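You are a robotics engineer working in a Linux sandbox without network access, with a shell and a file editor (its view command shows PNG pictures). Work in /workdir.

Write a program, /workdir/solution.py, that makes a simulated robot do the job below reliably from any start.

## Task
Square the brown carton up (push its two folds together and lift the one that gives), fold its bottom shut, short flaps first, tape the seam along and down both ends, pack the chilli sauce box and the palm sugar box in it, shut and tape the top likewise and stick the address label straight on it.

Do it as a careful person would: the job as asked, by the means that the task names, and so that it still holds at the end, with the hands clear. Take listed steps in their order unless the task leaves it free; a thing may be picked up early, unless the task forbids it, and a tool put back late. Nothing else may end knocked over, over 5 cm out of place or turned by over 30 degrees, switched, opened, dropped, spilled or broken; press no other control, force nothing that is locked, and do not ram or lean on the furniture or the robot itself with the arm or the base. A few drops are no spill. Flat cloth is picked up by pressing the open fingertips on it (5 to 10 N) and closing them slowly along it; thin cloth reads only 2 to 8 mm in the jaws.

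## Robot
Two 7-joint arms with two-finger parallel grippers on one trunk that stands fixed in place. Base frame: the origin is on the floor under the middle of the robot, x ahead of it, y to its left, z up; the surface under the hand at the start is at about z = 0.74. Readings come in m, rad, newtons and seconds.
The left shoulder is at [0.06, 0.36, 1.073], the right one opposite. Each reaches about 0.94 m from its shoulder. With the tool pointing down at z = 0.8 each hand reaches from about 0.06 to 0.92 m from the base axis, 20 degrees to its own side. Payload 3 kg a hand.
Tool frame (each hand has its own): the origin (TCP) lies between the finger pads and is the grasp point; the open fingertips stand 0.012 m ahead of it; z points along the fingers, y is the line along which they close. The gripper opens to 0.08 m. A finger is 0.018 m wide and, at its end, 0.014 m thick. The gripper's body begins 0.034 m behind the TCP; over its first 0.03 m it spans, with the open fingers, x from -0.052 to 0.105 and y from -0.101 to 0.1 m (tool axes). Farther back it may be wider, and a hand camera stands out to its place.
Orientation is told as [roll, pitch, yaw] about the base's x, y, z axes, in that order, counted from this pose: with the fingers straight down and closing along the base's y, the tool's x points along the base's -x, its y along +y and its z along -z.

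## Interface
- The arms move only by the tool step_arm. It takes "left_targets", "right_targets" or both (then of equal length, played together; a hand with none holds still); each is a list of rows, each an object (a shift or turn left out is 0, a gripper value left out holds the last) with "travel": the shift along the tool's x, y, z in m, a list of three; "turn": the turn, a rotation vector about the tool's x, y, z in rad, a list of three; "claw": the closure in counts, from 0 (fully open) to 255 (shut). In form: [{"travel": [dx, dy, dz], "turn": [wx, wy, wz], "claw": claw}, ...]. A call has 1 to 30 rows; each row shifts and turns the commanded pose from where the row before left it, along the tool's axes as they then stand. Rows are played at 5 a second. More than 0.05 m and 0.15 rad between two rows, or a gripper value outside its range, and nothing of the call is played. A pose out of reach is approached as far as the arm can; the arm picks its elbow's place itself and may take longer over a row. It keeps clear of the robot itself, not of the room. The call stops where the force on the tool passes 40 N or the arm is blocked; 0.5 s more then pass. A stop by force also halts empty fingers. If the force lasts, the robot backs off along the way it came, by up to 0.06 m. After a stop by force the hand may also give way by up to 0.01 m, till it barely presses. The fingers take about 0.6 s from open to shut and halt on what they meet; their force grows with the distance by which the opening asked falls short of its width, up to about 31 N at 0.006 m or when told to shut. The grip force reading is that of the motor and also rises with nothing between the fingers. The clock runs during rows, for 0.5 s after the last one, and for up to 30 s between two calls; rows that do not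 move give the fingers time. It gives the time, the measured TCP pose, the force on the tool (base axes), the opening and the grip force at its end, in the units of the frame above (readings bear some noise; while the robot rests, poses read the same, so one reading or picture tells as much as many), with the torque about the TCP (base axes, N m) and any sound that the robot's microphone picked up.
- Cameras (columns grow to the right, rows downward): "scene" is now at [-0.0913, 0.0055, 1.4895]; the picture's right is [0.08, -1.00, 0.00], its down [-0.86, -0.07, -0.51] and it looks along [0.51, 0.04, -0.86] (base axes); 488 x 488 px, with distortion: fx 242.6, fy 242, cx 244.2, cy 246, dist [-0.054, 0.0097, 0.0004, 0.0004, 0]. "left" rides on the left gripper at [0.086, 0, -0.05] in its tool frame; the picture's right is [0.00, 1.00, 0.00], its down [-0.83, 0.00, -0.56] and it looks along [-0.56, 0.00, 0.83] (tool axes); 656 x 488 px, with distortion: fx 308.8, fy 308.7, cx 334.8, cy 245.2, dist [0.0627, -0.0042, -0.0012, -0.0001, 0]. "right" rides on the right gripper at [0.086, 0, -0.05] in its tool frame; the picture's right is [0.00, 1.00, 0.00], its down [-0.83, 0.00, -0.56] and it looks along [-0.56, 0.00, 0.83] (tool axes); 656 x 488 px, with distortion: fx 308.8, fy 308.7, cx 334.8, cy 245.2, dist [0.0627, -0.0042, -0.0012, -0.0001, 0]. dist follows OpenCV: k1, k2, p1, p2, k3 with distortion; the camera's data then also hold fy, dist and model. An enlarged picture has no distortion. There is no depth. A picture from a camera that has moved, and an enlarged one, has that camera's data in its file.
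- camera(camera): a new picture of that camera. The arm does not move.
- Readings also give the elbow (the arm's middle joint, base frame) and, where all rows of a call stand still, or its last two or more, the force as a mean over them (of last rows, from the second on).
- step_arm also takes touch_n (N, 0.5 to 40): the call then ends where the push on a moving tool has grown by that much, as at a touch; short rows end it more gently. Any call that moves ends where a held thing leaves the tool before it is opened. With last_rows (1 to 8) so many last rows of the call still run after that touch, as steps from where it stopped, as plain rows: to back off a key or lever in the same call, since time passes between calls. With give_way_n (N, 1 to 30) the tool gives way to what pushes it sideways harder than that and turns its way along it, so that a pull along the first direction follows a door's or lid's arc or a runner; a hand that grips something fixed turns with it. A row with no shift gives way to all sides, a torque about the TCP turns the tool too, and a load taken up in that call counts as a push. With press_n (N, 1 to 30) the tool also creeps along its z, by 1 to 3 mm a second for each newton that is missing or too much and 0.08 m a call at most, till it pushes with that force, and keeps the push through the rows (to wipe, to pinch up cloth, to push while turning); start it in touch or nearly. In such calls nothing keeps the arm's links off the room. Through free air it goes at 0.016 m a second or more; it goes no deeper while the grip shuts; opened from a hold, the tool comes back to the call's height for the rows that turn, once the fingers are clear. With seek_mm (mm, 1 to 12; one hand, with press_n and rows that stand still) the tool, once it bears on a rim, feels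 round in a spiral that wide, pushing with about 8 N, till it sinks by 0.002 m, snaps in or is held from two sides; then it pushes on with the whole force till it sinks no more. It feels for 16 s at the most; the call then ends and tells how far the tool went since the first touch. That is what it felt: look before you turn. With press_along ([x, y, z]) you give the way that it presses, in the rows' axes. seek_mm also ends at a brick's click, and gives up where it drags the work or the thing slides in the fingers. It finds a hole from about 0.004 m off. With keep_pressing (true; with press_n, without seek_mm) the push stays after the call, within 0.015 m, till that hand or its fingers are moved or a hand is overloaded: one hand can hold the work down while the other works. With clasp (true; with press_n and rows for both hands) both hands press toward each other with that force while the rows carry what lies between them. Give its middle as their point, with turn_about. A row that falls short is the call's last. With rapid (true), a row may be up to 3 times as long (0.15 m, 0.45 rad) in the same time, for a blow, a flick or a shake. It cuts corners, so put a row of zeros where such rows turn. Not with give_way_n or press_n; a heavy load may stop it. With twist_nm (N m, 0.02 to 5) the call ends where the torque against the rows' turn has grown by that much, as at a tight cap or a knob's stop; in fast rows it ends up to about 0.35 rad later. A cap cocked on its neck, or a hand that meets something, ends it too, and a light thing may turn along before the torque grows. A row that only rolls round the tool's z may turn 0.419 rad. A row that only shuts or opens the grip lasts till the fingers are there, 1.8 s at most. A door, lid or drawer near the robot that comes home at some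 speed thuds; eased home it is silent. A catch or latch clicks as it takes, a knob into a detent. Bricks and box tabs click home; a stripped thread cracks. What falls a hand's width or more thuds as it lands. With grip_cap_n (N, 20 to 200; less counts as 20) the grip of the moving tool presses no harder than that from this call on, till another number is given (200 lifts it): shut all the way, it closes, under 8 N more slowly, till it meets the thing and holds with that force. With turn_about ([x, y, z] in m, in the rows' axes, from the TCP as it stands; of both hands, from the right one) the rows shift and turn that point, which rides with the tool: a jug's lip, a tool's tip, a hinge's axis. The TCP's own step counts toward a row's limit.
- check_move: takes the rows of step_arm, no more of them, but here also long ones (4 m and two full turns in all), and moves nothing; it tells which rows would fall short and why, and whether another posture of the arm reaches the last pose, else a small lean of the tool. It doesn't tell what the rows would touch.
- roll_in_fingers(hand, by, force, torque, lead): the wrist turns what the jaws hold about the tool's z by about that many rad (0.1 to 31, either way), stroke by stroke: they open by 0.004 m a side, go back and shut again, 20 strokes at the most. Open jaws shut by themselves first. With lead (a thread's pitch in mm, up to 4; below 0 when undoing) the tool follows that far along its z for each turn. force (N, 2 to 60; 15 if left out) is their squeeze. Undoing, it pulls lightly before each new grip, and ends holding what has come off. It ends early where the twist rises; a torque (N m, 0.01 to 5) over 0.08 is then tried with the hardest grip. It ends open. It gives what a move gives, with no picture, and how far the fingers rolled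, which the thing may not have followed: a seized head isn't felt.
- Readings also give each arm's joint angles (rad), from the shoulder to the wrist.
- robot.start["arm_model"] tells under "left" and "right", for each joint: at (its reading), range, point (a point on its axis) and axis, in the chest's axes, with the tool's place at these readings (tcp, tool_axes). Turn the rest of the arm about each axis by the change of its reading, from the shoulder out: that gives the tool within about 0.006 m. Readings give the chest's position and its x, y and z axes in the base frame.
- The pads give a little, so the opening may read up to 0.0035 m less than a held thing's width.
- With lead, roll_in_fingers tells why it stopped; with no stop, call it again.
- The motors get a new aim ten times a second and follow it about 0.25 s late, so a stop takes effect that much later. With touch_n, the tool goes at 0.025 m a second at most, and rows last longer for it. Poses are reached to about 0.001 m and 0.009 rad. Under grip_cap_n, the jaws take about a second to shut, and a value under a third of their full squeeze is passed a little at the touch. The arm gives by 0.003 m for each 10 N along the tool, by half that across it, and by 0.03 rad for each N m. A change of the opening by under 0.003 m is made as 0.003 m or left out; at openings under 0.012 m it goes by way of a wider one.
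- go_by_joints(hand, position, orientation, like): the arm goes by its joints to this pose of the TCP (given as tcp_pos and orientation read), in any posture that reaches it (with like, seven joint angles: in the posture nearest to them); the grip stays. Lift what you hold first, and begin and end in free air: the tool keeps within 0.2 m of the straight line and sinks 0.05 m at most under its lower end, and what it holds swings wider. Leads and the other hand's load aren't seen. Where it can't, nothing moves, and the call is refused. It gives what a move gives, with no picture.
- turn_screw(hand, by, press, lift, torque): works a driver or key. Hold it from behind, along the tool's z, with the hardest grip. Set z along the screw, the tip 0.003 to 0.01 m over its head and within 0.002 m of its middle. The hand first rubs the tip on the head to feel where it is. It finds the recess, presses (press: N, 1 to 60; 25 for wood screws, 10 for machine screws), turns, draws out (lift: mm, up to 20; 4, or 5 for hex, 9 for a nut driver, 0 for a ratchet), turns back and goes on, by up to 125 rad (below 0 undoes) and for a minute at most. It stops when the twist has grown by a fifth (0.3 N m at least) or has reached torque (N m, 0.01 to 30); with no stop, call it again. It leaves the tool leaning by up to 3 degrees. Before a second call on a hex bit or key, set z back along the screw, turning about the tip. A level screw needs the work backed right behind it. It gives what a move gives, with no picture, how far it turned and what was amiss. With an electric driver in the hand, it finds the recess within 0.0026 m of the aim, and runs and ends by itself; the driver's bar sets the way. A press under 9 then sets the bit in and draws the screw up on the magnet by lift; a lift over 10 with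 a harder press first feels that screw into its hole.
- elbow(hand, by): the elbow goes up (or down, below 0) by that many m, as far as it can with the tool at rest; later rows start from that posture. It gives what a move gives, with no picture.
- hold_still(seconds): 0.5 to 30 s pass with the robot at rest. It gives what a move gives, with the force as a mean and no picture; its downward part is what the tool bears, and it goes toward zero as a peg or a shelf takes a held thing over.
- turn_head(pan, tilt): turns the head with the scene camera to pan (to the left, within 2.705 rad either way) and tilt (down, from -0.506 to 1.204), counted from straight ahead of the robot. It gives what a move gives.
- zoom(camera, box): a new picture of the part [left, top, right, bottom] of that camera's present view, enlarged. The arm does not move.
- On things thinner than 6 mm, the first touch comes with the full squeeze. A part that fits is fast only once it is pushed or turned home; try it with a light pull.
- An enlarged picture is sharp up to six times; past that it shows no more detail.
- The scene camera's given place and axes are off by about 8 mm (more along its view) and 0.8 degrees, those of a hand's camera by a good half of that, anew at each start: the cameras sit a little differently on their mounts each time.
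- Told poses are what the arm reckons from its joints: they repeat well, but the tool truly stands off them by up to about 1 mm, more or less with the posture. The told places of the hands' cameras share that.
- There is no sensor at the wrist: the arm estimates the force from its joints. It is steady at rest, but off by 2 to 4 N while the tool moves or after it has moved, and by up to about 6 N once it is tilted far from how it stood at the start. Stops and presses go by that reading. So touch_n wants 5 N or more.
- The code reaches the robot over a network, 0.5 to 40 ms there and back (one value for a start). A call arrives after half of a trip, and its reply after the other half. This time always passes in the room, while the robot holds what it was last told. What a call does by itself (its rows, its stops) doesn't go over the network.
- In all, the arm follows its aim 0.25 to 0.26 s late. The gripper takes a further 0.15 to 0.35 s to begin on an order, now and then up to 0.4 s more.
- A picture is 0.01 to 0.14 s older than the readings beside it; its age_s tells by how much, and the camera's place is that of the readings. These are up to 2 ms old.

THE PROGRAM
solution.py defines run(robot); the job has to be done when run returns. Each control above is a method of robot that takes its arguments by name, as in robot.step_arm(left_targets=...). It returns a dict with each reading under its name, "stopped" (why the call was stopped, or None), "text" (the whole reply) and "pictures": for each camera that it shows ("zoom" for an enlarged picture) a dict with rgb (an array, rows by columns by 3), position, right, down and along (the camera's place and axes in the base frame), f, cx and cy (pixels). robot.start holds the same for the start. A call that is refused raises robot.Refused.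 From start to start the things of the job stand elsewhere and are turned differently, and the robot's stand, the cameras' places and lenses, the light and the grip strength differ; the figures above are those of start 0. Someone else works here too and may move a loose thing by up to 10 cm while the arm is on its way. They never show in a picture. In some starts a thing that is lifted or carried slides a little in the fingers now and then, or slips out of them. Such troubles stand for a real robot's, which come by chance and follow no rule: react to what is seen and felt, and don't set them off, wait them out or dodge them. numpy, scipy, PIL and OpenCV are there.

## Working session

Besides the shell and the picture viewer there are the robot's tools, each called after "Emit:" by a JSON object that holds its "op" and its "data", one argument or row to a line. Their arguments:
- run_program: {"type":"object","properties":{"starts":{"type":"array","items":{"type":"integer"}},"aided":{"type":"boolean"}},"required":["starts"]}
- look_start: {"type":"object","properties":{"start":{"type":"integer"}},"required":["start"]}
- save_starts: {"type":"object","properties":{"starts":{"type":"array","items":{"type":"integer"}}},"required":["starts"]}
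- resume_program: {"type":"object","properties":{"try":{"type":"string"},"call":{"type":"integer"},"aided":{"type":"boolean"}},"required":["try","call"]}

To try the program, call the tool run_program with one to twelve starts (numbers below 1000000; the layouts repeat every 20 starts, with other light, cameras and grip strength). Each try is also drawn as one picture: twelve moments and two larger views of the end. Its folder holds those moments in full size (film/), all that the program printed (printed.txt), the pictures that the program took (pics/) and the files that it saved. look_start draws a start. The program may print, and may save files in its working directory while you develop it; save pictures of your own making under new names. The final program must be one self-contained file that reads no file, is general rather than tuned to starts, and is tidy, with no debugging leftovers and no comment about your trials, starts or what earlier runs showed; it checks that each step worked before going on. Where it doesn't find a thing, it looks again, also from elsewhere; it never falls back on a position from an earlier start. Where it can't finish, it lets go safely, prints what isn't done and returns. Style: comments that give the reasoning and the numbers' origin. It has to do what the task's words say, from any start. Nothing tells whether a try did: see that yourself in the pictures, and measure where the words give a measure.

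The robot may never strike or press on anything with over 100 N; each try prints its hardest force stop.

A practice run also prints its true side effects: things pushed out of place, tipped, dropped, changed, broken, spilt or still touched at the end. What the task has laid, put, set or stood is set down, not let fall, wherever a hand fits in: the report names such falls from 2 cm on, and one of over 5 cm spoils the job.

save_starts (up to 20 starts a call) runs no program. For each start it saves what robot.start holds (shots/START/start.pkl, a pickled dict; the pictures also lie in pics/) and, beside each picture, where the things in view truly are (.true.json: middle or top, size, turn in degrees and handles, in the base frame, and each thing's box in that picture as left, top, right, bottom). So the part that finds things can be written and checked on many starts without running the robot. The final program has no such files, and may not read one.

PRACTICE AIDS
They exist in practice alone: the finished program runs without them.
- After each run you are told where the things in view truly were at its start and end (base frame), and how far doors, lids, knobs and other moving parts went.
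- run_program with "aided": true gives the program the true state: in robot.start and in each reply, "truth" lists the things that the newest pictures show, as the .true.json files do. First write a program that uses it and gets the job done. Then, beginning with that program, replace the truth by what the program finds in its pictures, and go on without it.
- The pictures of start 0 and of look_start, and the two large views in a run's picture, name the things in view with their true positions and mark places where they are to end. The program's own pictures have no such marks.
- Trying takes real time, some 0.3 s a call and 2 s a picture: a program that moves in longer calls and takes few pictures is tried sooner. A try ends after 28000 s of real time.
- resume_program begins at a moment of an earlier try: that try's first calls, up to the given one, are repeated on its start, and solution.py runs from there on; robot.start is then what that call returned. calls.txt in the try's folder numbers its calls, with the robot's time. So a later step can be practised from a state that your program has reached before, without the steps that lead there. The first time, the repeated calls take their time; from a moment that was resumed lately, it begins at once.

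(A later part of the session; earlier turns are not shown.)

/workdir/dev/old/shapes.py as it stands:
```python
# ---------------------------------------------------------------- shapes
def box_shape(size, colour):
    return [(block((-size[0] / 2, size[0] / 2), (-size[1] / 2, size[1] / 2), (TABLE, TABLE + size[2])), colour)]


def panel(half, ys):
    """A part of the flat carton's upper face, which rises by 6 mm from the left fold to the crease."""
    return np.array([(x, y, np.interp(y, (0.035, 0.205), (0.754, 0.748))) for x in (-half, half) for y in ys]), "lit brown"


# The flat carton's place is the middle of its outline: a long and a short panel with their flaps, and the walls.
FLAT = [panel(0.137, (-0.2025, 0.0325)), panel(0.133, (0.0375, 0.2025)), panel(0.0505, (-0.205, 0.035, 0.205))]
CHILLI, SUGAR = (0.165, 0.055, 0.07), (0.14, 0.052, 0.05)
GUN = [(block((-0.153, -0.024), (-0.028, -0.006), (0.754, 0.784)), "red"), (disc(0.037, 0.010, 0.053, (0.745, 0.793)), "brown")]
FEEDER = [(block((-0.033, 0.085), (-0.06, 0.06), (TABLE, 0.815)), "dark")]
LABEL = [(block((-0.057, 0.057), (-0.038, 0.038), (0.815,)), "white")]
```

```bash
cd /workdir/dev; cat sight.py shapes.py plan.py eyes.py
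```

```text
# ---------------------------------------------------------------- pictures
# Hue is the angle of (log R/G, log G/B) against the grey table, in degrees.
HUES = {"red": (-45, 28), "brown": (33, 68), "lit brown": (33, 68), "yellow": (66, 120)}
CELL = 0.004


class Picture:
    """A camera's picture; `mount` is the shift (m) and turn (rad) of the true camera against the told one."""

    def __init__(self, data, mount):
        self.mount = mount
        self.position = np.array(data["position"])
        self.axes = np.column_stack([data[axis] for axis in ("right", "down", "along")])
        self.focal = np.array([data["f"], data.get("fy", data["f"])])
        self.middle = np.array([data["cx"], data["cy"]])
        self.lens = data.get("dist", np.zeros(4))[:4]
        self.size = np.array(data["rgb"].shape[1::-1])
        rgb = cv2.GaussianBlur(data["rgb"].astype(np.float32), (0, 0), 0.7) + 4
        self.chroma = -np.diff(np.log(rgb), axis=2)
        self.warmth = (rgb[..., 0] - rgb[..., 2]) / (rgb[..., 0] + rgb[..., 2])
        self.light = rgb.mean(2)
        self.glare = np.clip((self.light - 170) / 50, 0, 1)
        # Colours are told against the table, which fills the plainer half of the space before the robot.
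        pixels = self.project(grid(np.arange(0.4, 0.85, 0.01), np.arange(-0.75, 0.35, 0.01), TABLE))
        pixels = pixels[self.holds(pixels)].astype(int)
        chroma, light = self.chroma[pixels[:, 1], pixels[:, 0]], self.light[pixels[:, 1], pixels[:, 0]]
        plain = np.argsort(chroma.sum(1))[:len(pixels) // 2]
        self.grey, self.table_light = (np.median(chroma[plain], 0), np.median(light[plain])) if len(plain) else (0, 128)
        self.grey_warmth = np.tanh(np.sum(self.grey) / 2)

    def project(self, points):
        p = ((points - self.position) @ self.axes - self.mount[:3]) @ Rotation.from_rotvec(self.mount[3:]).as_matrix()
        depth = np.maximum(p[..., 2], 0.01)
        x, y = p[..., 0] / depth, p[..., 1] / depth
        k1, k2, p1, p2 = self.lens
        r2 = np.minimum(x * x + y * y, 4)
        bulge = 1 + k1 * r2 + k2 * r2 * r2
        return self.middle + self.focal * np.stack([x * bulge + 2 * p1 * x * y + p2 * (r2 + 2 * x * x),
                                                    y * bulge + 2 * p2 * x * y + p1 * (r2 + 2 * y * y)], -1)

    def scale(self, points):
        """Pixels per metre at these points."""
        return self.focal[0] / np.maximum((points - self.position) @ self.axes[:, 2], 0.01)

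    def holds(self, pixels):
        return np.all((pixels >= 1) & (pixels < self.size - 2), -1)

    def read(self, image, pixels):
        return ndimage.map_coordinates(image, [pixels[..., 1], pixels[..., 0]], order=1, mode="nearest")

    def shows(self, colour):
        """Where the picture has this colour, from 0 to 1; glare on the glossy things leaves only a tint."""
        if colour == "dark":
            return np.clip(3.5 - 4 * self.light / self.table_light, 0, 1)
        if colour == "white":
            return np.clip(self.light / self.table_light - 0.7, 0, 1)
        a, b = np.moveaxis(self.chroma - self.grey, 2, 0)
        hue, (low, high) = np.degrees(np.arctan2(b, a)), HUES[colour]
        depth = np.hypot(a, b) * (1 if "brown" in colour else 1 + 2 * self.glare)
        return np.clip((depth - 0.14) / 0.12, 0, 1) * ((hue > low) & (hue < high))

    def profiles(self, colour, lines):
        """Along lines of pixels that run out of a thing: a measure that falls by about 1 at its edge."""
        light, warmth = self.read(self.light, lines), self.read(self.warmth, lines) - self.grey_warmth
        if colour == "white":
            return 2 * light / light.max(1, keepdims=True)
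        if colour == "lit brown":  # only the upper face counts, not the shaded board below it
            return 4 * warmth * light / light.max(1, keepdims=True)
        if colour == "brown":
            return 4 * warmth
        # The boxes' white print and stripes belong to them too.
        return np.clip(np.maximum(3 * warmth, 2.5 * np.log(light / light[:, -1:]) - 0.2), 0, 1)


def grid(xs, ys, z):
    return np.stack(np.broadcast_arrays(xs[:, None], ys[None, :], z), -1)


def block(xs, ys, zs):
    return np.array([(x, y, z) for x in xs for y in ys for z in zs])


def disc(x, y, radius, zs):
    return np.array([(x + radius * cos(a), y + radius * sin(a), z) for a in range(0, 360, 15) for z in zs])


def hull(points):
    """Indices of the convex outline of points in a plane, counter-clockwise."""
    return cv2.convexHull(np.float32(points), returnPoints=False)[:, 0]


def depth_in(polygon, points):
    """How far the points lie inside a convex, counter-clockwise polygon (below 0: outside)."""
    sides = np.roll(polygon, -1, 0) - polygon
    inward = np.column_stack([-sides[:, 1], sides[:, 0]]) / np.linalg.norm(sides, axis=1)[:, None]
    return (points @ inward.T - (polygon * inward).sum(1)).min(-1)


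# A shape is a list of convex parts (corners, colour) in its own place; a part without a colour only hides others.

def search(picture, shape, xs, ys, yaws):
    """The place where the shape's colours stand out best from what is round them, and a score up to 1."""
    reach = int(max(np.abs(corners[:, :2]).max() for corners, _ in shape) * 1.42 / CELL) + 5
    xs, ys = (np.arange(low - reach * CELL, high + reach * CELL, CELL) for low, high in (xs, ys))
    solids = []
    for corners, colour in shape:
        if colour:
            # A cell is filled if the colour shows at both the part's foot and its top above that cell.
            image = picture.shows(colour)
            levels = [picture.project(grid(xs, ys, z)) for z in (corners[:, 2].min(), corners[:, 2].max())]
            solid = np.min([picture.read(image, px) * picture.holds(px) for px in levels], 0)
            solids.append((corners[hull(corners[:, :2])], np.float32(solid)))
    cells = grid(*[np.arange(-reach, reach + 1) * CELL] * 2, 0)
    best = (-np.inf, None)
    for yaw in yaws:
        score = 0
        for foot, solid in solids:
            depth = depth_in(foot[:, :2], (cells @ rot(Z, yaw))[..., :2])
            inside, ring = depth > 0.001, (depth < -0.004) & (depth > -0.016)
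            score += cv2.matchTemplate(solid, np.float32(inside / inside.sum() - ring / ring.sum()), cv2.TM_CCORR)
        i, j = np.unravel_index(score.argmax(), score.shape)
        if score[i, j] / len(solids) > best[0]:
            best = (score[i, j] / len(solids), Place(xs[i + reach], ys[j + reach], yaw))
    return best


def outline(picture, shape, place):
    """Points 4 mm apart on the shape's outline in the picture, their outward normals there and their colours."""
    rings = []
    for corners, _ in shape:
        pixels = picture.project(place.points(corners))
        order = hull(pixels)
        rings.append((corners[order], pixels[order]))
    points, normals, colours = [], [], []
    for (corners, pixels), (_, colour) in zip(rings, shape):
        for a, b, side in zip(corners, np.roll(corners, -1, 0), np.roll(pixels, -1, 0) - pixels) if colour else ():
            count = round(np.linalg.norm(b - a) / CELL)
            if count < 2 or not side.any():
                continue
            along, normal = a + (b - a) * (np.arange(count)[:, None] + 0.5) / count, unit([side[1], -side[0]])
            seen, out = picture.project(place.points(along)), picture.scale(place.points(along))[:, None] * normal
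            free = picture.holds(seen)
            for other in (ring for _, ring in rings if ring is not pixels):
                free &= (depth_in(other, seen + 0.0005 * out) < 0) & (depth_in(other, seen + 0.008 * out) < 0)
            points += list(along[free])
            normals += [normal] * free.sum()
            colours += [colour] * free.sum()
    return np.reshape(points, (-1, 3)), np.reshape(normals, (-1, 2)), np.array(colours)


class Edges:
    """Where the picture has the steepest edge within `reach` (m) of each point of a shape's outline."""

    def __init__(self, picture, shape, place, reach):
        points, normals, colours = outline(picture, shape, place)
        self.picture, self.count = picture, len(points)
        pixels, scale = picture.project(place.points(points)), picture.scale(place.points(points))
        steps = np.linspace(-1.25, 1.25, 41) * np.maximum(reach * scale, 3)[:, None]
        lines = pixels[:, None] + steps[..., None] * normals[:, None]
        profile = np.zeros(steps.shape)
        for colour in set(colours):
            profile[colours == colour] = picture.profiles(colour, lines[colours == colour])
        fall = -ndimage.gaussian_filter1d(profile, 1.5, axis=1, order=1, mode="nearest")
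        rows, peak = np.arange(len(points)), 4 + fall[:, 4:-4].argmax(1)
        before, top, after = (fall[rows, peak + i] for i in (-1, 0, 1))
        offset = steps[rows, peak] + (steps[:, 1] - steps[:, 0]) * (after - before) / np.maximum(2 * (2 * top - before - after), 1e-6)
        contrast = profile[rows, np.maximum(peak - 8, 0)] - profile[rows, np.minimum(peak + 8, 40)]
        found = (contrast > 0.2) & (top >= before) & (top >= after)
        self.points, self.normals, self.scale = points[found], normals[found], scale[found]
        self.pixels = (pixels + offset[:, None] * normals)[found]

    def misses(self, place):
        """How far (m) the outline at this place lies from the edges found."""
        return ((self.picture.project(place.points(self.points)) - self.pixels) * self.normals).sum(1) / self.scale


def fit(pictures, shape, place, reaches=(0.012, 0.006, 0.004)):
    """Move the shape onto its edges in the pictures; also gives the share of the outline that then lies on one."""
    for reach in reaches:
        edges = [Edges(picture, shape, place, reach) for picture in pictures]

        def misses(change):
            # The weak pull toward the start settles what the edges leave open.
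            return np.concatenate([e.misses(place.changed(*change)) for e in edges] + [change * (0.03, 0.03, 0.0001)])

        result = optimize.least_squares(misses, np.zeros(3), loss="cauchy", f_scale=reach / 4, x_scale=(0.001, 0.001, 0.5))
        place = place.changed(*result.x)
    return place, np.sum(np.abs(result.fun[:-3]) < 0.0025) / max(sum(e.count for e in edges), 20)


def adjust(views, shape, place):
    """Find the cameras' mounts, and with them the shape's true place, from views (camera, picture, place seen)."""
    cameras = {camera: picture.mount for camera, picture, _ in views}
    # The stated errors of the mounts (8 mm and 0.8 degrees; hands: 0.6 of that) weigh against edges good to 3 mm,
    # since the points along one edge err together.
    spread = np.concatenate([np.repeat((0.008, 0.014), 3) * (1 if camera == "scene" else 0.6) for camera in cameras])
    edges = [Edges(picture, shape, seen, 0.01) for _, picture, seen in views]
    values = np.concatenate([[*place.origin[:2], place.yaw], *cameras.values()])

    def misses(values):
        for mount, part in zip(cameras.values(), values[3:].reshape(-1, 6)):
            mount[:] = part
        return np.concatenate([e.misses(Place(*values[:3])) for e in edges] + [0.003 * values[3:] / spread])

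    for reach in (0.01, 0.005, 0.004):
        values = optimize.least_squares(misses, values, loss="soft_l1", f_scale=reach / 4, x_scale="jac").x
        misses(values)
        edges = [Edges(picture, shape, Place(*values[:3]), max(reach / 2, 0.004)) for _, picture, _ in views]
    return Place(*values[:3]), min(np.sum(np.abs(e.misses(Place(*values[:3]))) < 0.0025) / max(e.count, 20) for e in edges)


def table_edges(picture):
    """x of the table's front edge, where it gets darker, and y of its left one, where the grey gives way to wood."""
    xs, ys = np.arange(0.15, 0.65, 0.002), np.arange(-0.45, 0.2, 0.005)
    light = np.log(np.median(picture.read(picture.light, picture.project(grid(xs, ys, TABLE))), 1))
    # Before the top's edge come 15 mm of its shaded side, then the darker floor.
    front = xs[20 + np.argmax(2 * light[22:] - light[18:-4] - light[:-22] - np.abs(light[22:] - np.log(picture.table_light)))]
    xs, ys = front + np.arange(0.03, 0.35, 0.005), np.arange(0, 0.75, 0.002)
    warm = picture.read(picture.warmth, picture.project(grid(xs, ys, TABLE))) > picture.grey_warmth + 0.1
    return front, ys[np.cumsum(warm.mean(0) - 0.6).argmin()] - 0.01
# ---------------------------------------------------------------- the things' shapes, measured in pictures
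def box_shape(size, colour):
    return [(block((-size[0] / 2, size[0] / 2), (-size[1] / 2, size[1] / 2), (TABLE, TABLE + size[2])), colour)]


def panel(half, ys):
    """A part of the flat carton's upper face, which rises by 6 mm from the left fold to the crease."""
    return np.array([(x, y, np.interp(y, (0.035, 0.205), (0.754, 0.748))) for x in (-half, half) for y in ys]), "lit brown"


# The flat carton's place is the middle of its outline: a long and a short panel with their flaps, and the walls.
FLAT = [panel(0.137, (-0.2025, 0.0325)), panel(0.133, (0.0375, 0.2025)), panel(0.0505, (-0.2042, 0.035, 0.2042))]
FLAT_ROUGH = [panel(0.135, (-0.204, 0.204))]
CHILLI, SUGAR = (0.165, 0.055, 0.07), (0.14, 0.052, 0.05)
GUN = [(block((-0.153, -0.024), (-0.028, -0.006), (0.754, 0.784)), "red"), (disc(0.037, 0.010, 0.053, (0.745, 0.793)), "brown")]
# Fallen on its other face, it lies as if turned end over end, with its plate over much of the roll.
GUN_OVER = [(corners * (-1, 1, 1), colour) for corners, colour in GUN]
# The feeder is told in its label's place; it shows as a dark rim round three sides of the label.
FEEDER = [(block((-0.033, 0.085), (-0.06, 0.06), (TABLE, 0.815)), "dark")]
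LABEL = [(block((-0.057, 0.057), (-0.038, 0.038), (0.815,)), "white")]
LABEL_ROUGH = LABEL + [(block(xs, ys, (0.815,)), "dark") for xs, ys in (
    ((-0.03, 0.08), (-0.058, -0.04)), ((-0.03, 0.08), (0.04, 0.058)), ((0.06, 0.083), (-0.058, 0.058)))]
# ---------------------------------------------------------------- room on the table
def patch(xs, ys):
    return block(xs, ys, (TABLE,))[[0, 2, 3, 1]]


def footprint(shape, place):
    """The shape's parts seen from above, as convex polygons."""
    return [place.points(corners[hull(corners[:, :2])]) for corners, _ in shape]


def gap(these, those):
    """The least room between two lists of convex polygons (below 0: they overlap)."""
    def apart(a, b):
        sides = np.roll(a, -1, 0) - a
        outward = np.column_stack([sides[:, 1], -sides[:, 0]]) / np.linalg.norm(sides, axis=1)[:, None]
        return ((b @ outward.T).min(0) - (a * outward).sum(1)).max()

    return min(max(apart(a[:, :2], b[:, :2]), apart(b[:, :2], a[:, :2])) for a in these for b in those)


# What the carton, the hands and the left wrist sweep round the work place, lower than the other things' tops.
WORK_ROOM = [patch((-0.15, 0.15), (-0.295, 0.25)), patch((-0.105, 0.105), (-0.345, 0.31))]
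WRIST_ROOM = [patch((-0.06, 0.1), (0.31, 0.46))]
# What the left hand and its camera sweep before the label, in the label's place.
LABEL_ROOM = [patch((-0.2, 0), (-0.115, 0.05))]


def placed(place, polygons):
    return [place.points(polygon) for polygon in polygons]


def choose_work_place(front, fixed):
    """Near the table's front edge, and as near as `fixed` things allow to where both arms have most range in their joints."""
    def cost(place):
        room = gap(placed(place, WORK_ROOM + WRIST_ROOM), fixed)
        return abs(place.origin[0] - 0.5) + abs(place.origin[1] + 0.08) + 0.004 * abs(place.yaw - 15) + 20 * max(0.015 - room, 0)

    # The standing carton's near corner lies 0.12 before its middle.
    return min((Place(front + x, y, yaw) for x in (0.135, 0.15) for y in np.arange(-0.34, 0.02, 0.01) for yaw in (5, 10, 15, 20)), key=cost)


def choose_parking(box, taken, others, front, left):
    """The nearest spot at the table's left end that is clear of `taken` and leaves room for the fingers beside the `others`."""
    def cost(place):
        foot, fingers = footprint(box.shape, place), [place.points(patch((-0.02, 0.02), (-0.06, 0.06)))]
        room = min(gap(foot, taken + others), gap(fingers, others) + 0.01, foot[0][:, 0].min() - front, left - foot[0][:, 1].max())
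        return np.linalg.norm(place.origin - box.place.origin) + 0.001 * abs(place.yaw + 45) + 20 * max(0.025 - room, 0)

    return min((Place(front + x, left - y, yaw) for x in np.arange(0.04, 0.35, 0.015) for y in np.arange(0.04, 0.25, 0.015)
                for yaw in (-90, -60, -30, 0, 15)), key=cost)
# ---------------------------------------------------------------- finding things
SHOULDER = {"left": np.array([0.06, 0.36, 0]), "right": np.array([0.06, -0.36, 0])}


class Thing:
    """A loose thing: the shapes that it may lie in, the headings to try and, if given, a plainer shape to search for."""

    def __init__(self, name, shapes, yaws, rough=None):
        self.name, self.shapes, self.yaws, self.rough = name, shapes, yaws, rough
        self.shape, self.place = shapes[0], None

    def footprint(self):
        return footprint(self.shape, self.place)


class Eyes:
    def __init__(self, robot, arms):
        self.robot, self.arms = robot, arms
        self.mounts = {camera: np.zeros(6) for camera in ("scene", *HANDS)}
        robot.turn_head(pan=-0.2, tilt=0.85)  # has the whole reach of both arms in view
        self.scene = self.look("scene")
        self.front, self.left = table_edges(self.scene)

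    def look(self, camera):
        return Picture(self.robot.camera(camera=camera)["pictures"][camera], self.mounts[camera])

    def close_up(self, shape, place, margin=0.04):
        """An enlarged picture of the shape from the head, which stays as it is."""
        corners = place.points(np.vstack([corners for corners, _ in shape]))
        pixels = self.scene.project(corners)
        half = min(np.ptp(pixels, axis=0).max() / 2 + margin * self.scene.scale(corners).max(), self.scene.size.min() / 2)
        middle = np.clip((pixels.min(0) + pixels.max(0)) / 2, half, self.scene.size - half)
        box = [int(v) for v in (*(middle - half), *(middle + half))]
        return Picture(self.robot.zoom(camera="scene", box=box)["pictures"]["zoom"], self.mounts["scene"])

    def look_down(self, hand, target, yaw, height=1.02):
        """The hand's picture from above, with `target` in its middle, as far as the arm's reach allows."""
        # The camera stands 0.086 behind the TCP and looks 34 degrees ahead.
        p = at_height(target, 0) - rot(Z, yaw) @ X * (0.6 * (height + 0.05 - TABLE) - 0.086)
        out = p - SHOULDER[hand]
        p = SHOULDER[hand] + out * min(1, 0.72 / np.linalg.norm(out))
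        self.arms.go(hand, (at_height(p, height), down(yaw)))
        return self.look(hand)

    def find(self, thing, hands=HANDS):
        """Search the whole table from the head, and failing that with the cameras of these (free) hands."""
        def pictures():
            yield self.look("scene")
            for hand in hands:
                for y in (0, 0.3):
                    yield self.look_down(hand, SHOULDER[hand] * (0, 0.7 - y / 0.36, 0) + X * (self.front + 0.2), 0, 1.12)
                self.arms.withdraw(hand)

        for picture in pictures():
            found = []
            for shape in thing.shapes:
                score, place = search(picture, thing.rough or shape, (self.front, self.front + 0.55), (self.left - 1.2, self.left), thing.yaws)
                if score > 0.25:
                    from_head = picture.mount is self.mounts["scene"]
                    found.append((shape, *fit([self.close_up(shape, place) if from_head else picture], shape, place)))
                    if found[-1][2] > 0.7:
                        break
            if any(share > 0.4 for _, _, share in found):
                self.arms.withdraw(*hands)
                thing.shape, thing.place, _ = max(found, key=lambda result: result[2])
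                return thing.place
        raise Trouble(f"the {thing.name} is not to be seen")

    def calibrate(self, flat):
        """Find how the three cameras sit on their mounts, from five views of the flat carton."""
        def view(camera, picture):
            near = [place.origin[i] + np.array([-0.05, 0.05]) for i in (0, 1)]
            seen = search(picture, flat.rough, *near, place.yaw + np.arange(-3, 4, 3))[1]
            return camera, picture, fit([picture], flat.shape, seen)[0]

        for _ in range(3):
            place = self.find(flat)
            views = [view("scene", self.close_up(flat.shape, place))]
            for hand, side in zip(HANDS, (1, -1)):
                for y, yaw in ((0.05, 90), (0.17, 10)):
                    views.append(view(hand, self.look_down(hand, place(0, side * y, 0), place.yaw - side * yaw)))
                self.arms.withdraw(hand)
            flat.place, share = adjust(views, flat.shape, place)
            # The views only agree if the carton lay still all the while.
            self.scene = self.look("scene")
            if share > 0.6 and fit([self.close_up(flat.shape, place)], flat.shape, flat.place)[0].near(flat.place, 0.003, 1):
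                self.front, self.left = table_edges(self.scene)
                return
            for mount in self.mounts.values():
                mount[:] = 0
        raise Trouble("the cameras do not agree on where the carton lies")

    def approach(self, hand, thing, look):
        """Bring the hand over the thing, which may have been moved meanwhile; `look` goes there and takes the picture."""
        for _ in range(4):
            place, share = fit([look(thing.place)], thing.shape, thing.place)
            if share > 0.5 and place.near(thing.place, 0.015, 8):
                thing.place = place
                return place
            self.arms.withdraw(hand)
            self.find(thing, [hand])
        raise Trouble(f"the {thing.name} is not where the head sees it")

    def locate(self, shape, place, state):
        """Check that the carton has this shape and stands near `place`; gives its exact place."""
        picture = self.close_up(shape, place, 0.06)
        for guess in (place, search(picture, shape, *[place.origin[i] + np.array([-0.1, 0.1]) for i in (0, 1)],
                                    place.yaw + np.arange(-30, 31, 3))[1]):
            seen, share = fit([picture], shape, guess, (0.02, 0.012, 0.006, 0.004))
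            if share > 0.5:
                return seen
        raise Trouble(f"the carton is not {state}")
```

```bash
cd /workdir/dev; cat carton.py flaps.py boxes.py label.py
```

```text
# ---------------------------------------------------------------- carton
# In the carton's place, y runs along the seam to the left and x away from the robot.
HALF_LONG, HALF_WIDE = 0.122, 0.087  # to the middle of the board, which is 4 mm thick
BOARD = 0.002                        # half that thickness
WALL, FLAP = 0.101, 0.086
RIM_BOTTOM_UP = TABLE + FLAP + WALL  # height of the long flaps' creases; the short flaps' lie a board lower
RIM_UPRIGHT = TABLE + BOARD + WALL
# Postures for level hands at the carton's ends that keep the elbows up and leave the wrists room to roll.
LEVEL_POSTURE = {"left": (-0.4, 0.85, 0.95, 2.4, 2.0, 0.95, -1.7), "right": (-0.5, 0.8, 0.2, 1.85, 1.0, 1.8, -1.1)}


def carton_shape(top):
    corners = block((-HALF_WIDE - BOARD, HALF_WIDE + BOARD), (-HALF_LONG - BOARD, HALF_LONG + BOARD), (TABLE, top))
    return [(corners, "brown")]


def open_shape(rim, angles=(0, 0)):
    """The walls up to the rim, and the flaps, of which the near and the far one lean out by these angles."""
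    tips = [(side * (HALF_WIDE + BOARD + FLAP * sin(angle)), y, rim + FLAP * cos(angle))
            for side, angle in zip((-1, 1), angles) for y in (-HALF_LONG, HALF_LONG)]
    return carton_shape(rim) + [(np.vstack([block((-HALF_WIDE, HALF_WIDE), (-HALF_LONG, HALF_LONG), (rim, rim + FLAP)), tips]), None)]


# Let go after squaring, the sleeve springs back to 70 degrees; the clasp for turning it then sets it square for good.
LYING = [(np.vstack([block((-0.137, 0.137), np.array([-0.124, 0.124]) - up * 0.17 * cos(70), (TABLE + up * 0.168,)) for up in (0, 1)]), "brown")]


def slide_flat(arms, start, end):
    """Press on the flat carton with both hands and slide it; they lean so that a far one can be reached."""
    def hands(place, height):
        return place.way([(np.array([x, y, height]), leaning(np.sign(y) * Y, 20), SHUT) for x, y in ((-0.03, 0.105), (0, -0.085))])

    pressing = TABLE + 4 * BOARD + 0.012  # the leaning fingertips then lie 2 mm under the upper face, at about 6 N
    for height, step in ((0.92, 0.045), (pressing + 0.015, 0.045), (pressing, 0.004)):
        arms.move(*hands(start, height), step=step)
    arms.move(*map(list, zip(*[hands(start.toward(end, share), pressing) for share in np.linspace(0, 1, 7)[1:]])), step=0.015)
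    arms.move(*hands(end, 0.92))


def fold_hands(hinge, short_up, long_up, squeeze, leans, overlap):
    """Both hands at the two folds of the sleeve, whose lower walls rise from the crease at `hinge`.

    Each fold bears on the inner side of a pair of fingers, `overlap` above their tips.
    """
    long_out, short_out = rot(X, long_up) @ -Z, rot(X, -short_up) @ -Z
    crease = (TABLE + 2 * BOARD * cos(min(short_up, long_up))) * Z
    folds = (crease + 0.24 * rot(X, long_up) @ Y, crease - 0.17 * rot(X, -short_up) @ Y)
    across = unit(folds[0] - folds[1])
    poses = []
    for side, fold, lean in zip((1, -1), folds, leans):
        R = leaning(side * Y, lean)
        # The creases lie on the board's inner face; the finger meets the outer edge of one of the two walls.
        edge = fold + 2 * BOARD * max(side * long_out, -side * short_out, key=lambda out: out @ R[:, 0])
        p = edge - side * across * squeeze / 2 - R @ (-0.009, 0, TIP - overlap)
        p[2] = max(p[2], TABLE + 0.0015 + TIP * cos(lean) + 0.009 * abs(sin(lean)))
        poses += hinge.way([(p, R, claw(0.06))])
    return poses


# Rise of the short and the long wall (deg), squeeze (m), the hands' leans (deg) and overlap (m).
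# Once the left fold is up, the two folds are kept level, so that the push runs square to the fingers.
# The creases spring back, so they are bent on to 132 degrees (they lock at 135) before the long wall is
# laid down.  The left hand leans just enough to clear the wall above it.
SQUARING = (
    (0, 5, 0.014, (-5, -3), 0.007), (0, 15, 0.012, (0, -3), 0.007), (0, 30, 0.010, (0, -3), 0.007),
    (12, 32, 0.008, (3, 0), 0.008), (25, 33, 0.006, (5, 3), 0.010), (36, 33, 0.004, (7, 5), 0.011),
    (44, 34, 0.004, (9, 5), 0.011), (54, 37, 0.004, (13, 5), 0.011), (64, 40, 0.004, (19, 5), 0.011),
    (75, 43, 0.004, (28, 5), 0.011), (86, 46, 0.003, (38, 5), 0.011), (86, 28, 0.002, (38, 5), 0.009),
    (87, 14, 0.001, (34, 5), 0.007), (88, 5, 0, (30, 5), 0.005))


def squeeze(arms, place):
    """How hard (N) the two hands push toward each other along the place's y."""
    return (arms.force("left") - arms.force("right")) @ place.axes @ Y / 2


def square_up(arms, work):
    """Push the folds together and lift the left one; ends with the sleeve on its long wall at `work`."""
    hinge = work.moved(0, -0.12)
    wide = fold_hands(hinge, 0, 0, -0.016, (-5, -3), 0.008)
    for height, step in ((0.92, 0.045), (0.775, 0.045), (wide[0][0][2], 0.005)):
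        arms.move(*[(at_height(p, height), R, c) for p, R, c in wide], step=step)
    arms.move(*fold_hands(hinge, 0, 0, 0.014, (-5, -3), 0.008), step=0.003)
    if squeeze(arms, work) < 5:
        arms.move(*wide, step=0.01)
        raise Trouble("the folds are not between the hands")
    for shape in SQUARING:
        arms.move(*fold_hands(hinge, *shape), step=0.006)  # slowly, since the creases resist a quick bend
    along = work.axes @ Y
    arms.move([arms.shifted("left", 0.02 * along), arms.shifted("left", 0.03 * along + 0.08 * Z)],
              [arms.shifted("right", -0.03 * along), arms.shifted("right", -0.08 * along)], step=0.02)


def clasp_hands(place, point, roll, lean, gap):
    """Both hands with their spread fingertips on the end walls at `point` = (x, z).

    At roll 0 the cameras point down, at 90 toward the robot, at 180 up; `lean` swings the wrists
    toward the cameras' side, about the line through the fingertips.
    """
    poses = []
    for side in (1, -1):
        R = rot(Y, roll) @ leaning(side * Y, 90 + lean)
        reach = TIP * cos(lean) + 0.009 * abs(sin(lean))
        tip = np.array([point[0], side * (HALF_LONG + BOARD + gap + reach - TIP * cos(lean)), point[1]])
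        poses += place.way([(tip - TIP * R[:, 2], R, claw(0.045))])
    return poses


def level_hands(arms, carton):
    for hand, pose in zip(HANDS, clasp_hands(carton, (0, 1.05), 90, 0, 0.08)):
        arms.swing(hand, pose, LEVEL_POSTURE[hand])


def tip_over(arms, start, end, outline, point, lean=0):
    """Clasp the carton by its end walls at `point`, turn its near side up and set it down at `end`.

    `outline` is (half depth, height) of the carton as it stands; the wrists end `lean` degrees over level.
    """
    corners = np.array([(x - point[0], 0, z - point[1]) for x in (-outline[0], outline[0])
                        for z in (TABLE, TABLE + outline[1])])
    for gap, step in ((0.05, 0.045), (0.004, 0.01), (-0.004, 0.002)):  # 4 mm too close make 10 N
        arms.move(*clasp_hands(start, point, 90, 0, gap), step=step)
    if squeeze(arms, start) < 4:
        raise Trouble("the carton is not between the hands")
    last_x = -(rot(Y, 90) @ corners.mean(0))[0]
    way = []
    for share in np.linspace(0, 1, 13):
        height = TABLE - min((corners @ rot(Y, 90 * share).T)[:, 2])
        x = point[0] + share * (last_x - point[0])
        way.append(clasp_hands(start.toward(end, share), (x, height + 0.015), 90 + 90 * share, share * lean, -0.004))
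    arms.move(*map(list, zip(*way)), step=0.015)
    arms.move(*clasp_hands(end, (last_x, height - 0.001), 180, lean, -0.004), step=0.003)
    if squeeze(arms, end) < 4:
        raise Slipped("the carton slipped from between the hands")
    arms.move(*clasp_hands(end, (last_x, height), 180, lean, 0.03), step=0.005)


def stand_bottom_up(arms, carton, work):
    """Stand the lying sleeve on its far flaps; held high up, so that the hands' bodies clear the table."""
    carton = carton.moved(0, -0.035)  # it leans to the right
    level_hands(arms, carton)
    tip_over(arms, carton, work, (WALL / 2 + FLAP, 2 * (HALF_WIDE + BOARD)), (0, 0.875))


def stand_upright(arms, carton, work):
    """Two quarter turns, each with the fingers on the end walls themselves, clear of the loose flaps."""
    depth, height = HALF_WIDE + BOARD, RIM_BOTTOM_UP + 2 * BOARD - TABLE
    level_hands(arms, carton)
    tip_over(arms, carton, work, (depth, height), (-0.05, 0.877))
    arms.move(*clasp_hands(work, (0.0155, 0.87), 135, 0, 0.05))
    tip_over(arms, work, work, (height / 2, 2 * depth), (0.0155, 0.87), lean=20)


def side_hands(place, half, top, gap):
    """Both hands pointing down, their open fingers flat on the two walls that lie `half` from the middle."""
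    return place.way([(np.array([0, side * (half + gap), top - 0.025]) - R @ (-0.009, 0, TIP), R, OPEN)
                      for side in (1, -1) for R in [leaning(side * Y, 15)]])


def swivel(arms, start, end, half, top):
    """Take the shut carton between both hands and slide it from `start` to `end`."""
    now = np.degrees(np.arctan2(*(arms.aim["left"][0] - arms.aim["right"][0])[:2]))
    if abs(now + start.yaw) > 35:
        over = [side_hands(start.turned(-share * (now + start.yaw)), 0.15, top + 0.1, 0) for share in (2 / 3, 1 / 3)]
        arms.move(*map(list, zip(*over)))
    arms.move(*[[raised(pose, 0.1, OPEN), pose] for pose in side_hands(start, half, top, 0.015)])
    arms.move(*side_hands(start, half, top, -0.002), step=0.004)
    way = [side_hands(start.toward(end, share), half, top, -0.002) for share in np.linspace(0, 1, 10)[1:]]
    arms.move(*map(list, zip(*way)), step=0.02)
    clear = side_hands(end, half, top, 0.015)
    arms.move(*clear, step=0.005)
    arms.move(*[raised(pose, 0.1) for pose in clear])


def turn_round(arms, carton, work, top):
    """Swap the carton's ends in three turns, as the arms would cross beyond about 60 degrees."""
    swivel(arms, carton, work.turned(45), HALF_LONG + BOARD, top)
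    swivel(arms, work.turned(-45), work.turned(45), HALF_WIDE + BOARD, top)
    swivel(arms, work.turned(-45), work, HALF_LONG + BOARD, top)
# ---------------------------------------------------------------- flaps
# For folding, the left elbow goes in and the right one out, which keeps the two wrists apart over the carton.
FOLD_POSTURE = {"left": (-0.9, -0.8, 1.7, 2.4, 2.0, 0.9, -1.8), "right": (-0.7, 0.9, 1.3, 2.1, -1.1, 1.1, -2.2)}


def on_flap(crease, inward, angle, reach, R, span=(-0.014, 0.014), face=1):
    """The pose in which a fingertip bears on a flap that stands `angle` inward of upright.

    The tip lies `reach` from the crease, on the flap's outer face (1) or its inner one (-1);
    `span` is where the tip is along the tool's y (shut fingers, if left out).
    """
    corners = np.array([(x, y, TIP) for x in (-0.009, 0.009) for y in span]) @ R.T
    along = cos(angle) * Z + sin(angle) * inward
    normal = face * (sin(angle) * Z - cos(angle) * inward)
    sideways = np.cross(along, normal)
    tip = corners.mean(0)
    return (crease + (reach - tip @ along) * along - (tip @ sideways) * sideways
            + (BOARD - (corners @ normal).min()) * normal, R)


def spread(arms, carton, rim, both):
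    """Bend the far long flap outward, and with `both` the near one too; they spring back halfway.

    The empty carton weighs 1 N, so the pushes must cancel, or else the left hand holds the near flap.
    The hands lean apart diagonally, which keeps the left wrist from the right forearm.
    """
    near, far = [[(*on_flap(np.array([side * HALF_WIDE, 0, rim]), -side * X, angle, reach, R, face=-1), SHUT)
                  for angle, reach in ((16, 0.072), (0, 0.07), (-20, 0.068), (-40, 0.066), (-65, 0.064), (-90, 0.062))]
                 for side, R in ((-1, leaning(rot(Z, -60) @ -X, 28)), (1, leaning(rot(Z, -45) @ X, 20)))]
    if not both:
        near = [(np.array([-HALF_WIDE, 0.085, rim + FLAP - 0.011]), leaning(Y, 30), claw(0.04))] * len(far)
    ways = carton.way(near), carton.way(far)
    arms.move(*[[raised(way[0], 0.07, way[0][2]), way[0]] for way in ways])
    if not both:
        arms.grip("left", SHUT)
    arms.move(*[[pose[:2] for pose in way[1:]] for way in ways], step=0.01)
    arms.move(*[[way[-2][:2], way[-3][:2]] for way in ways], step=0.025)
    if not both:
        arms.grip("left", claw(0.04))
    arms.move(*[raised(way[-3], 0.08) for way in ways], step=0.025)


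def shut_flaps(arms, carton, rim, both):
    """Fold the short flaps, then the near and the far long one; ends with the left hand holding these two."""
    # The short flaps go in together, so that the pushes cancel.  The right hand's open fingers end on both;
    # it stands 35 mm beyond the seam with its camera over the spread flap, to leave room for the near flap.
    low = rim - 2 * BOARD
    left = [on_flap(np.array([0.012, HALF_LONG, low]), -Y, angle, reach, leaning(Y, 60))
            for angle, reach in ((-14, 0.062), (0, 0.055), (15, 0.043), (35, 0.033), (55, 0.028), (75, 0.028), (88, 0.028), (90, 0.028), (90, 0.028))]
    right = [on_flap(np.array([0.035, -HALF_LONG, low]), Y, angle, reach, down(180), span=(0.040, 0.054))
             for angle, reach in ((-14, 0.074), (0, 0.072), (18, 0.071), (33, 0.07), (44, 0.07), (52, 0.07), (60, 0.07), (75, 0.072), (90, 0.075))]
    for hand, way, y in zip(HANDS, (left, right), (0.26, -0.28)):
        arms.swing(hand, (carton(0, y, 1.1), carton.axes @ way[0][1]), FOLD_POSTURE[hand])
    arms.move(carton.way([raised(left[0], 0.06, SHUT), left[0]]), carton.way([raised(right[0], 0.06, OPEN), right[0]]))
    arms.move(carton.way(left[1:4]), carton.way(right[1:4]), step=0.008)
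    arms.move(carton.way(left[4:]), carton.way(right[4:]), step=0.008)

    # The near flap: the fingertip slides toward the crease as it pushes, which holds the carton down.
    near = [on_flap(np.array([-HALF_WIDE, y, rim]), X, angle, reach, leaning(rot(Z, swing) @ -X, 45))
            for angle, reach, y, swing in ((-62, 0.074, 0.07, -65), (-45, 0.073, 0.07, -65), (-22, 0.072, 0.07, -65), (0, 0.07, 0.07, -65),
                                           (20, 0.063, 0.07, -65), (42, 0.056, 0.07, -65), (65, 0.052, 0.07, -55), (90, 0.05, 0.07, -45))]
    near = near if both else near[2:]
    R = near[0][1]
    clear = arms.shifted("left", carton.axes @ (0, 0.06, 0.04))
    arms.go("left", [clear] + carton.way([(np.array([-0.19, 0.16, rim + 0.1]), R), (near[0][0] + (-0.025, 0.015, 0.02), R), near[0]]))
    arms.go("left", carton.way(near[1:-2]), step=0.008)
    # Half shut, it already keeps the short flaps down, so the right hand can leave.
    arms.go("right", [arms.shifted("right", 0.09 * Z), *carton.way([(np.array([0.1, -0.08, rim + 0.12]), leaning(-Y, 13), claw(0.06))])])
    arms.go("left", carton.way(near[-2:]), step=0.008)

    # The far flap is drawn in by the farther of two open fingers; the nearer one then lands on the near flap.
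    R = leaning(-Y, 13)
    far = [on_flap(np.array([HALF_WIDE, -0.075, rim]), -X, angle, reach, R, span=(-0.044, -0.030))
           for angle, reach in ((-30, 0.076), (-15, 0.076), (0, 0.075), (20, 0.07), (45, 0.06), (70, 0.053), (90, 0.05))]
    behind = (np.array([HALF_WIDE + FLAP + 0.005, -0.075, rim + 0.04]) - R @ (0, -0.030, TIP), R)
    arms.go("right", carton.way([raised(behind, 0.06), behind]))
    arms.go("right", carton.way(far[:3]), step=0.008)
    arms.go("right", carton.way(far[3:]), step=0.008)

    arms.shift("left", carton.axes @ (-0.02, 0.02, 0.04))
    hold_seam(arms, carton, rim, 0.002)
    arms.shift("right", carton.axes @ (0, -0.03, 0.08))


def hold_seam(arms, carton, rim, depth):
    """Press on both long flaps near the left end, a finger on each; each mm of `depth` makes about 3 N."""
    pose = on_flap(np.array([0, 0.095, rim]), -X, 90, 0, leaning(Y, 20))
    arms.go("left", carton.way([raised(pose, 0.04, claw(0.06)), raised(pose, 0.008)]))
    free = arms.force("left")[2]
    arms.go("left", carton.way([raised(pose, -depth)]), step=0.003)
    if not 2 < arms.force("left")[2] - free < 25:
        raise Trouble("the flaps do not lie level under the left hand")
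# ---------------------------------------------------------------- boxes
class Box(Thing):
    def __init__(self, name, size, colour):
        super().__init__(name, [box_shape(size, colour)], range(-90, 90, 5))
        self.size, self.colour = size, colour


def grip_box(arms, eyes, box, depth):
    """Take the box across its width with the left hand, the TCP `depth` under its top."""
    def over(place, height):
        # Of the two headings, the one that leaves the wrist room to turn toward the carton.
        return place(0, 0, TABLE + box.size[2] + height), down(wrap(place.yaw + 30, 180) - 30)

    def look(place):
        arms.go("left", [raised(over(place, 0), 0.18, OPEN), over(place, 0.08)])
        return eyes.look("left")

    for _ in range(3):
        place = eyes.approach("left", box, look)
        arms.go("left", over(place, 0.025))
        if (not arms.go("left", over(place, -depth), step=0.005, touch_n=12)
                and abs(arms.grip("left", SHUT) - box.size[1]) < 0.004):
            return
        arms.grip("left", OPEN)
        arms.withdraw("left")
        eyes.find(box, ["left"])
    raise Trouble(f"the {box.name} does not come between the fingers")


def check_held(arms, box):
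    if arms.width("left") < box.size[1] / 2:
        raise Slipped(f"the {box.name} slipped")


def park_box(arms, eyes, box, spot):
    grip_box(arms, eyes, box, 0.012)
    p, R = arms.aim["left"]
    q, S = spot(0, 0, p[2]), down(wrap(spot.yaw + 30, 180) - 30)
    arms.go("left", [(p + 0.09 * Z, R), (q + 0.09 * Z, S), (q + 0.015 * Z, S)], step=0.03)  # just over the feeder's top
    check_held(arms, box)
    arms.go("left", (q - 0.002 * Z, S), step=0.002, touch_n=6)
    arms.grip("left", claw(box.size[1] + 0.016))
    arms.withdraw("left")


def pack_box(arms, eyes, box, carton, side, roll, height):
    """Set the box along the far (`side` 1) or the near wall (-1), with the TCP going down to `height`.

    The hand's body is wider than the carton, so the box is held by its very top, and the hand is
    rolled by `roll` degrees to lift that side of its body over the spread flap.
    """
    grip_box(arms, eyes, box, 0.004)
    p, R = arms.aim["left"]
    level, rolled = carton.axes @ down(-90), carton.axes @ rot(Y, -side * roll) @ down(-90)
    q = carton(side * 0.028, -0.02, height)
    arms.go("left", [(at_height(p, 1.02), R), (carton(0, -0.02, 1.02), level), (carton(0.01 * side, -0.02, 0.92), level),
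                     (at_height(q, 0.88), rolled), (q + 0.025 * Z, rolled)], step=0.03)
    check_held(arms, box)
    arms.go("left", (q, rolled), step=0.003, touch_n=6)
    arms.grip("left", claw(box.size[1] + 0.008))
    arms.shift("left", carton.axes @ (-0.005 * side, 0, 0.03), step=0.006)
    arms.go("left", [(carton(0, -0.02, 0.92), level), (carton(0, -0.02, 1.02), level)])


def packed(eyes, box, carton):
    """Whether the box's colour fills a good part of the size of its top inside the carton, seen from the left hand."""
    picture = eyes.look("left")
    inside = carton.points(grid(np.arange(-0.08, 0.08, CELL), np.arange(-0.115, 0.115, CELL), TABLE + 0.006 + box.size[2]))
    return picture.read(picture.shows(box.colour), picture.project(inside)).sum() * CELL ** 2 > 0.3 * box.size[0] * box.size[1]
# ---------------------------------------------------------------- label
# The label lies on the feeder at z = 0.815 and stands 24 mm out over its front.
LABEL_POSTURE = (0.9, 0.5, -1.2, 2.2, 0.9, 0.4, -2.2)


def label_hand(place, x, z, pitch, *closure):
    """The left hand with its fingertips at (x, z) of `place`, pointing `pitch` ahead of straight down."""
    R = place.axes @ rot(Y, -pitch) @ down(90)
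    return (place(x, 0, z) - TIP * R[:, 2], R, *closure)


def take_label(arms, eyes, label):
    """Pinch the free end, and peel the rest off by drawing it up and over."""
    place = eyes.approach("left", label, lambda place: eyes.look_down("left", place.origin, place.yaw, 0.98))
    arms.swing("left", label_hand(place, -0.12, 0.93, 45), LABEL_POSTURE)
    arms.go("left", label_hand(place, -0.075, 0.83, 45, claw(0.036)), step=0.02)
    arms.go("left", [label_hand(place, x, z, 45) for x, z in ((-0.06, 0.815), (-0.039, 0.815), (-0.037, 0.824))], step=0.005)
    arms.grip("left", SHUT)
    arms.rest()
    arms.go("left", [label_hand(place, *point) for point in
                     ((-0.033, 0.835, 35), (-0.01, 0.865, 20), (0.03, 0.905, 10), (0.03, 0.975, 10))], step=0.01)


def lay_label(arms, spot, top):
    """Set the hanging end on the carton and draw the hand back and down, so that the label rolls out over `spot`."""
    arms.go("left", [label_hand(spot, -0.05, 1.0, 20), label_hand(spot, 0.002, top + 0.09, 35)], step=0.02)
    arms.go("left", [label_hand(spot, x, top + z, 35) for x, z in
                     ((0.002, 0.076), (-0.012, 0.06), (-0.024, 0.04), (-0.0305, 0.018))], step=0.004)
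    arms.grip("left", claw(0.014))
    arms.go("left", [label_hand(spot, -0.05, top + 0.025, 35), label_hand(spot, -0.08, top + 0.04, 35)], step=0.005)


def press_label(arms, spot, top):
    """Dab it down from end to end with two spread fingertips, 2.5 mm deep for about 8 N."""
    R = spot.axes @ down()
    for x in (0.045, 0.022, 0, -0.022, -0.045):
        pose = (spot(x, 0, top + TIP), R)
        arms.go("left", [raised(pose, 0.02, claw(0.03)), raised(pose, 0.005)], step=0.02)
        arms.go("left", [raised(pose, -0.0025)] * 3 + [raised(pose, 0.005)], step=0.003)
```

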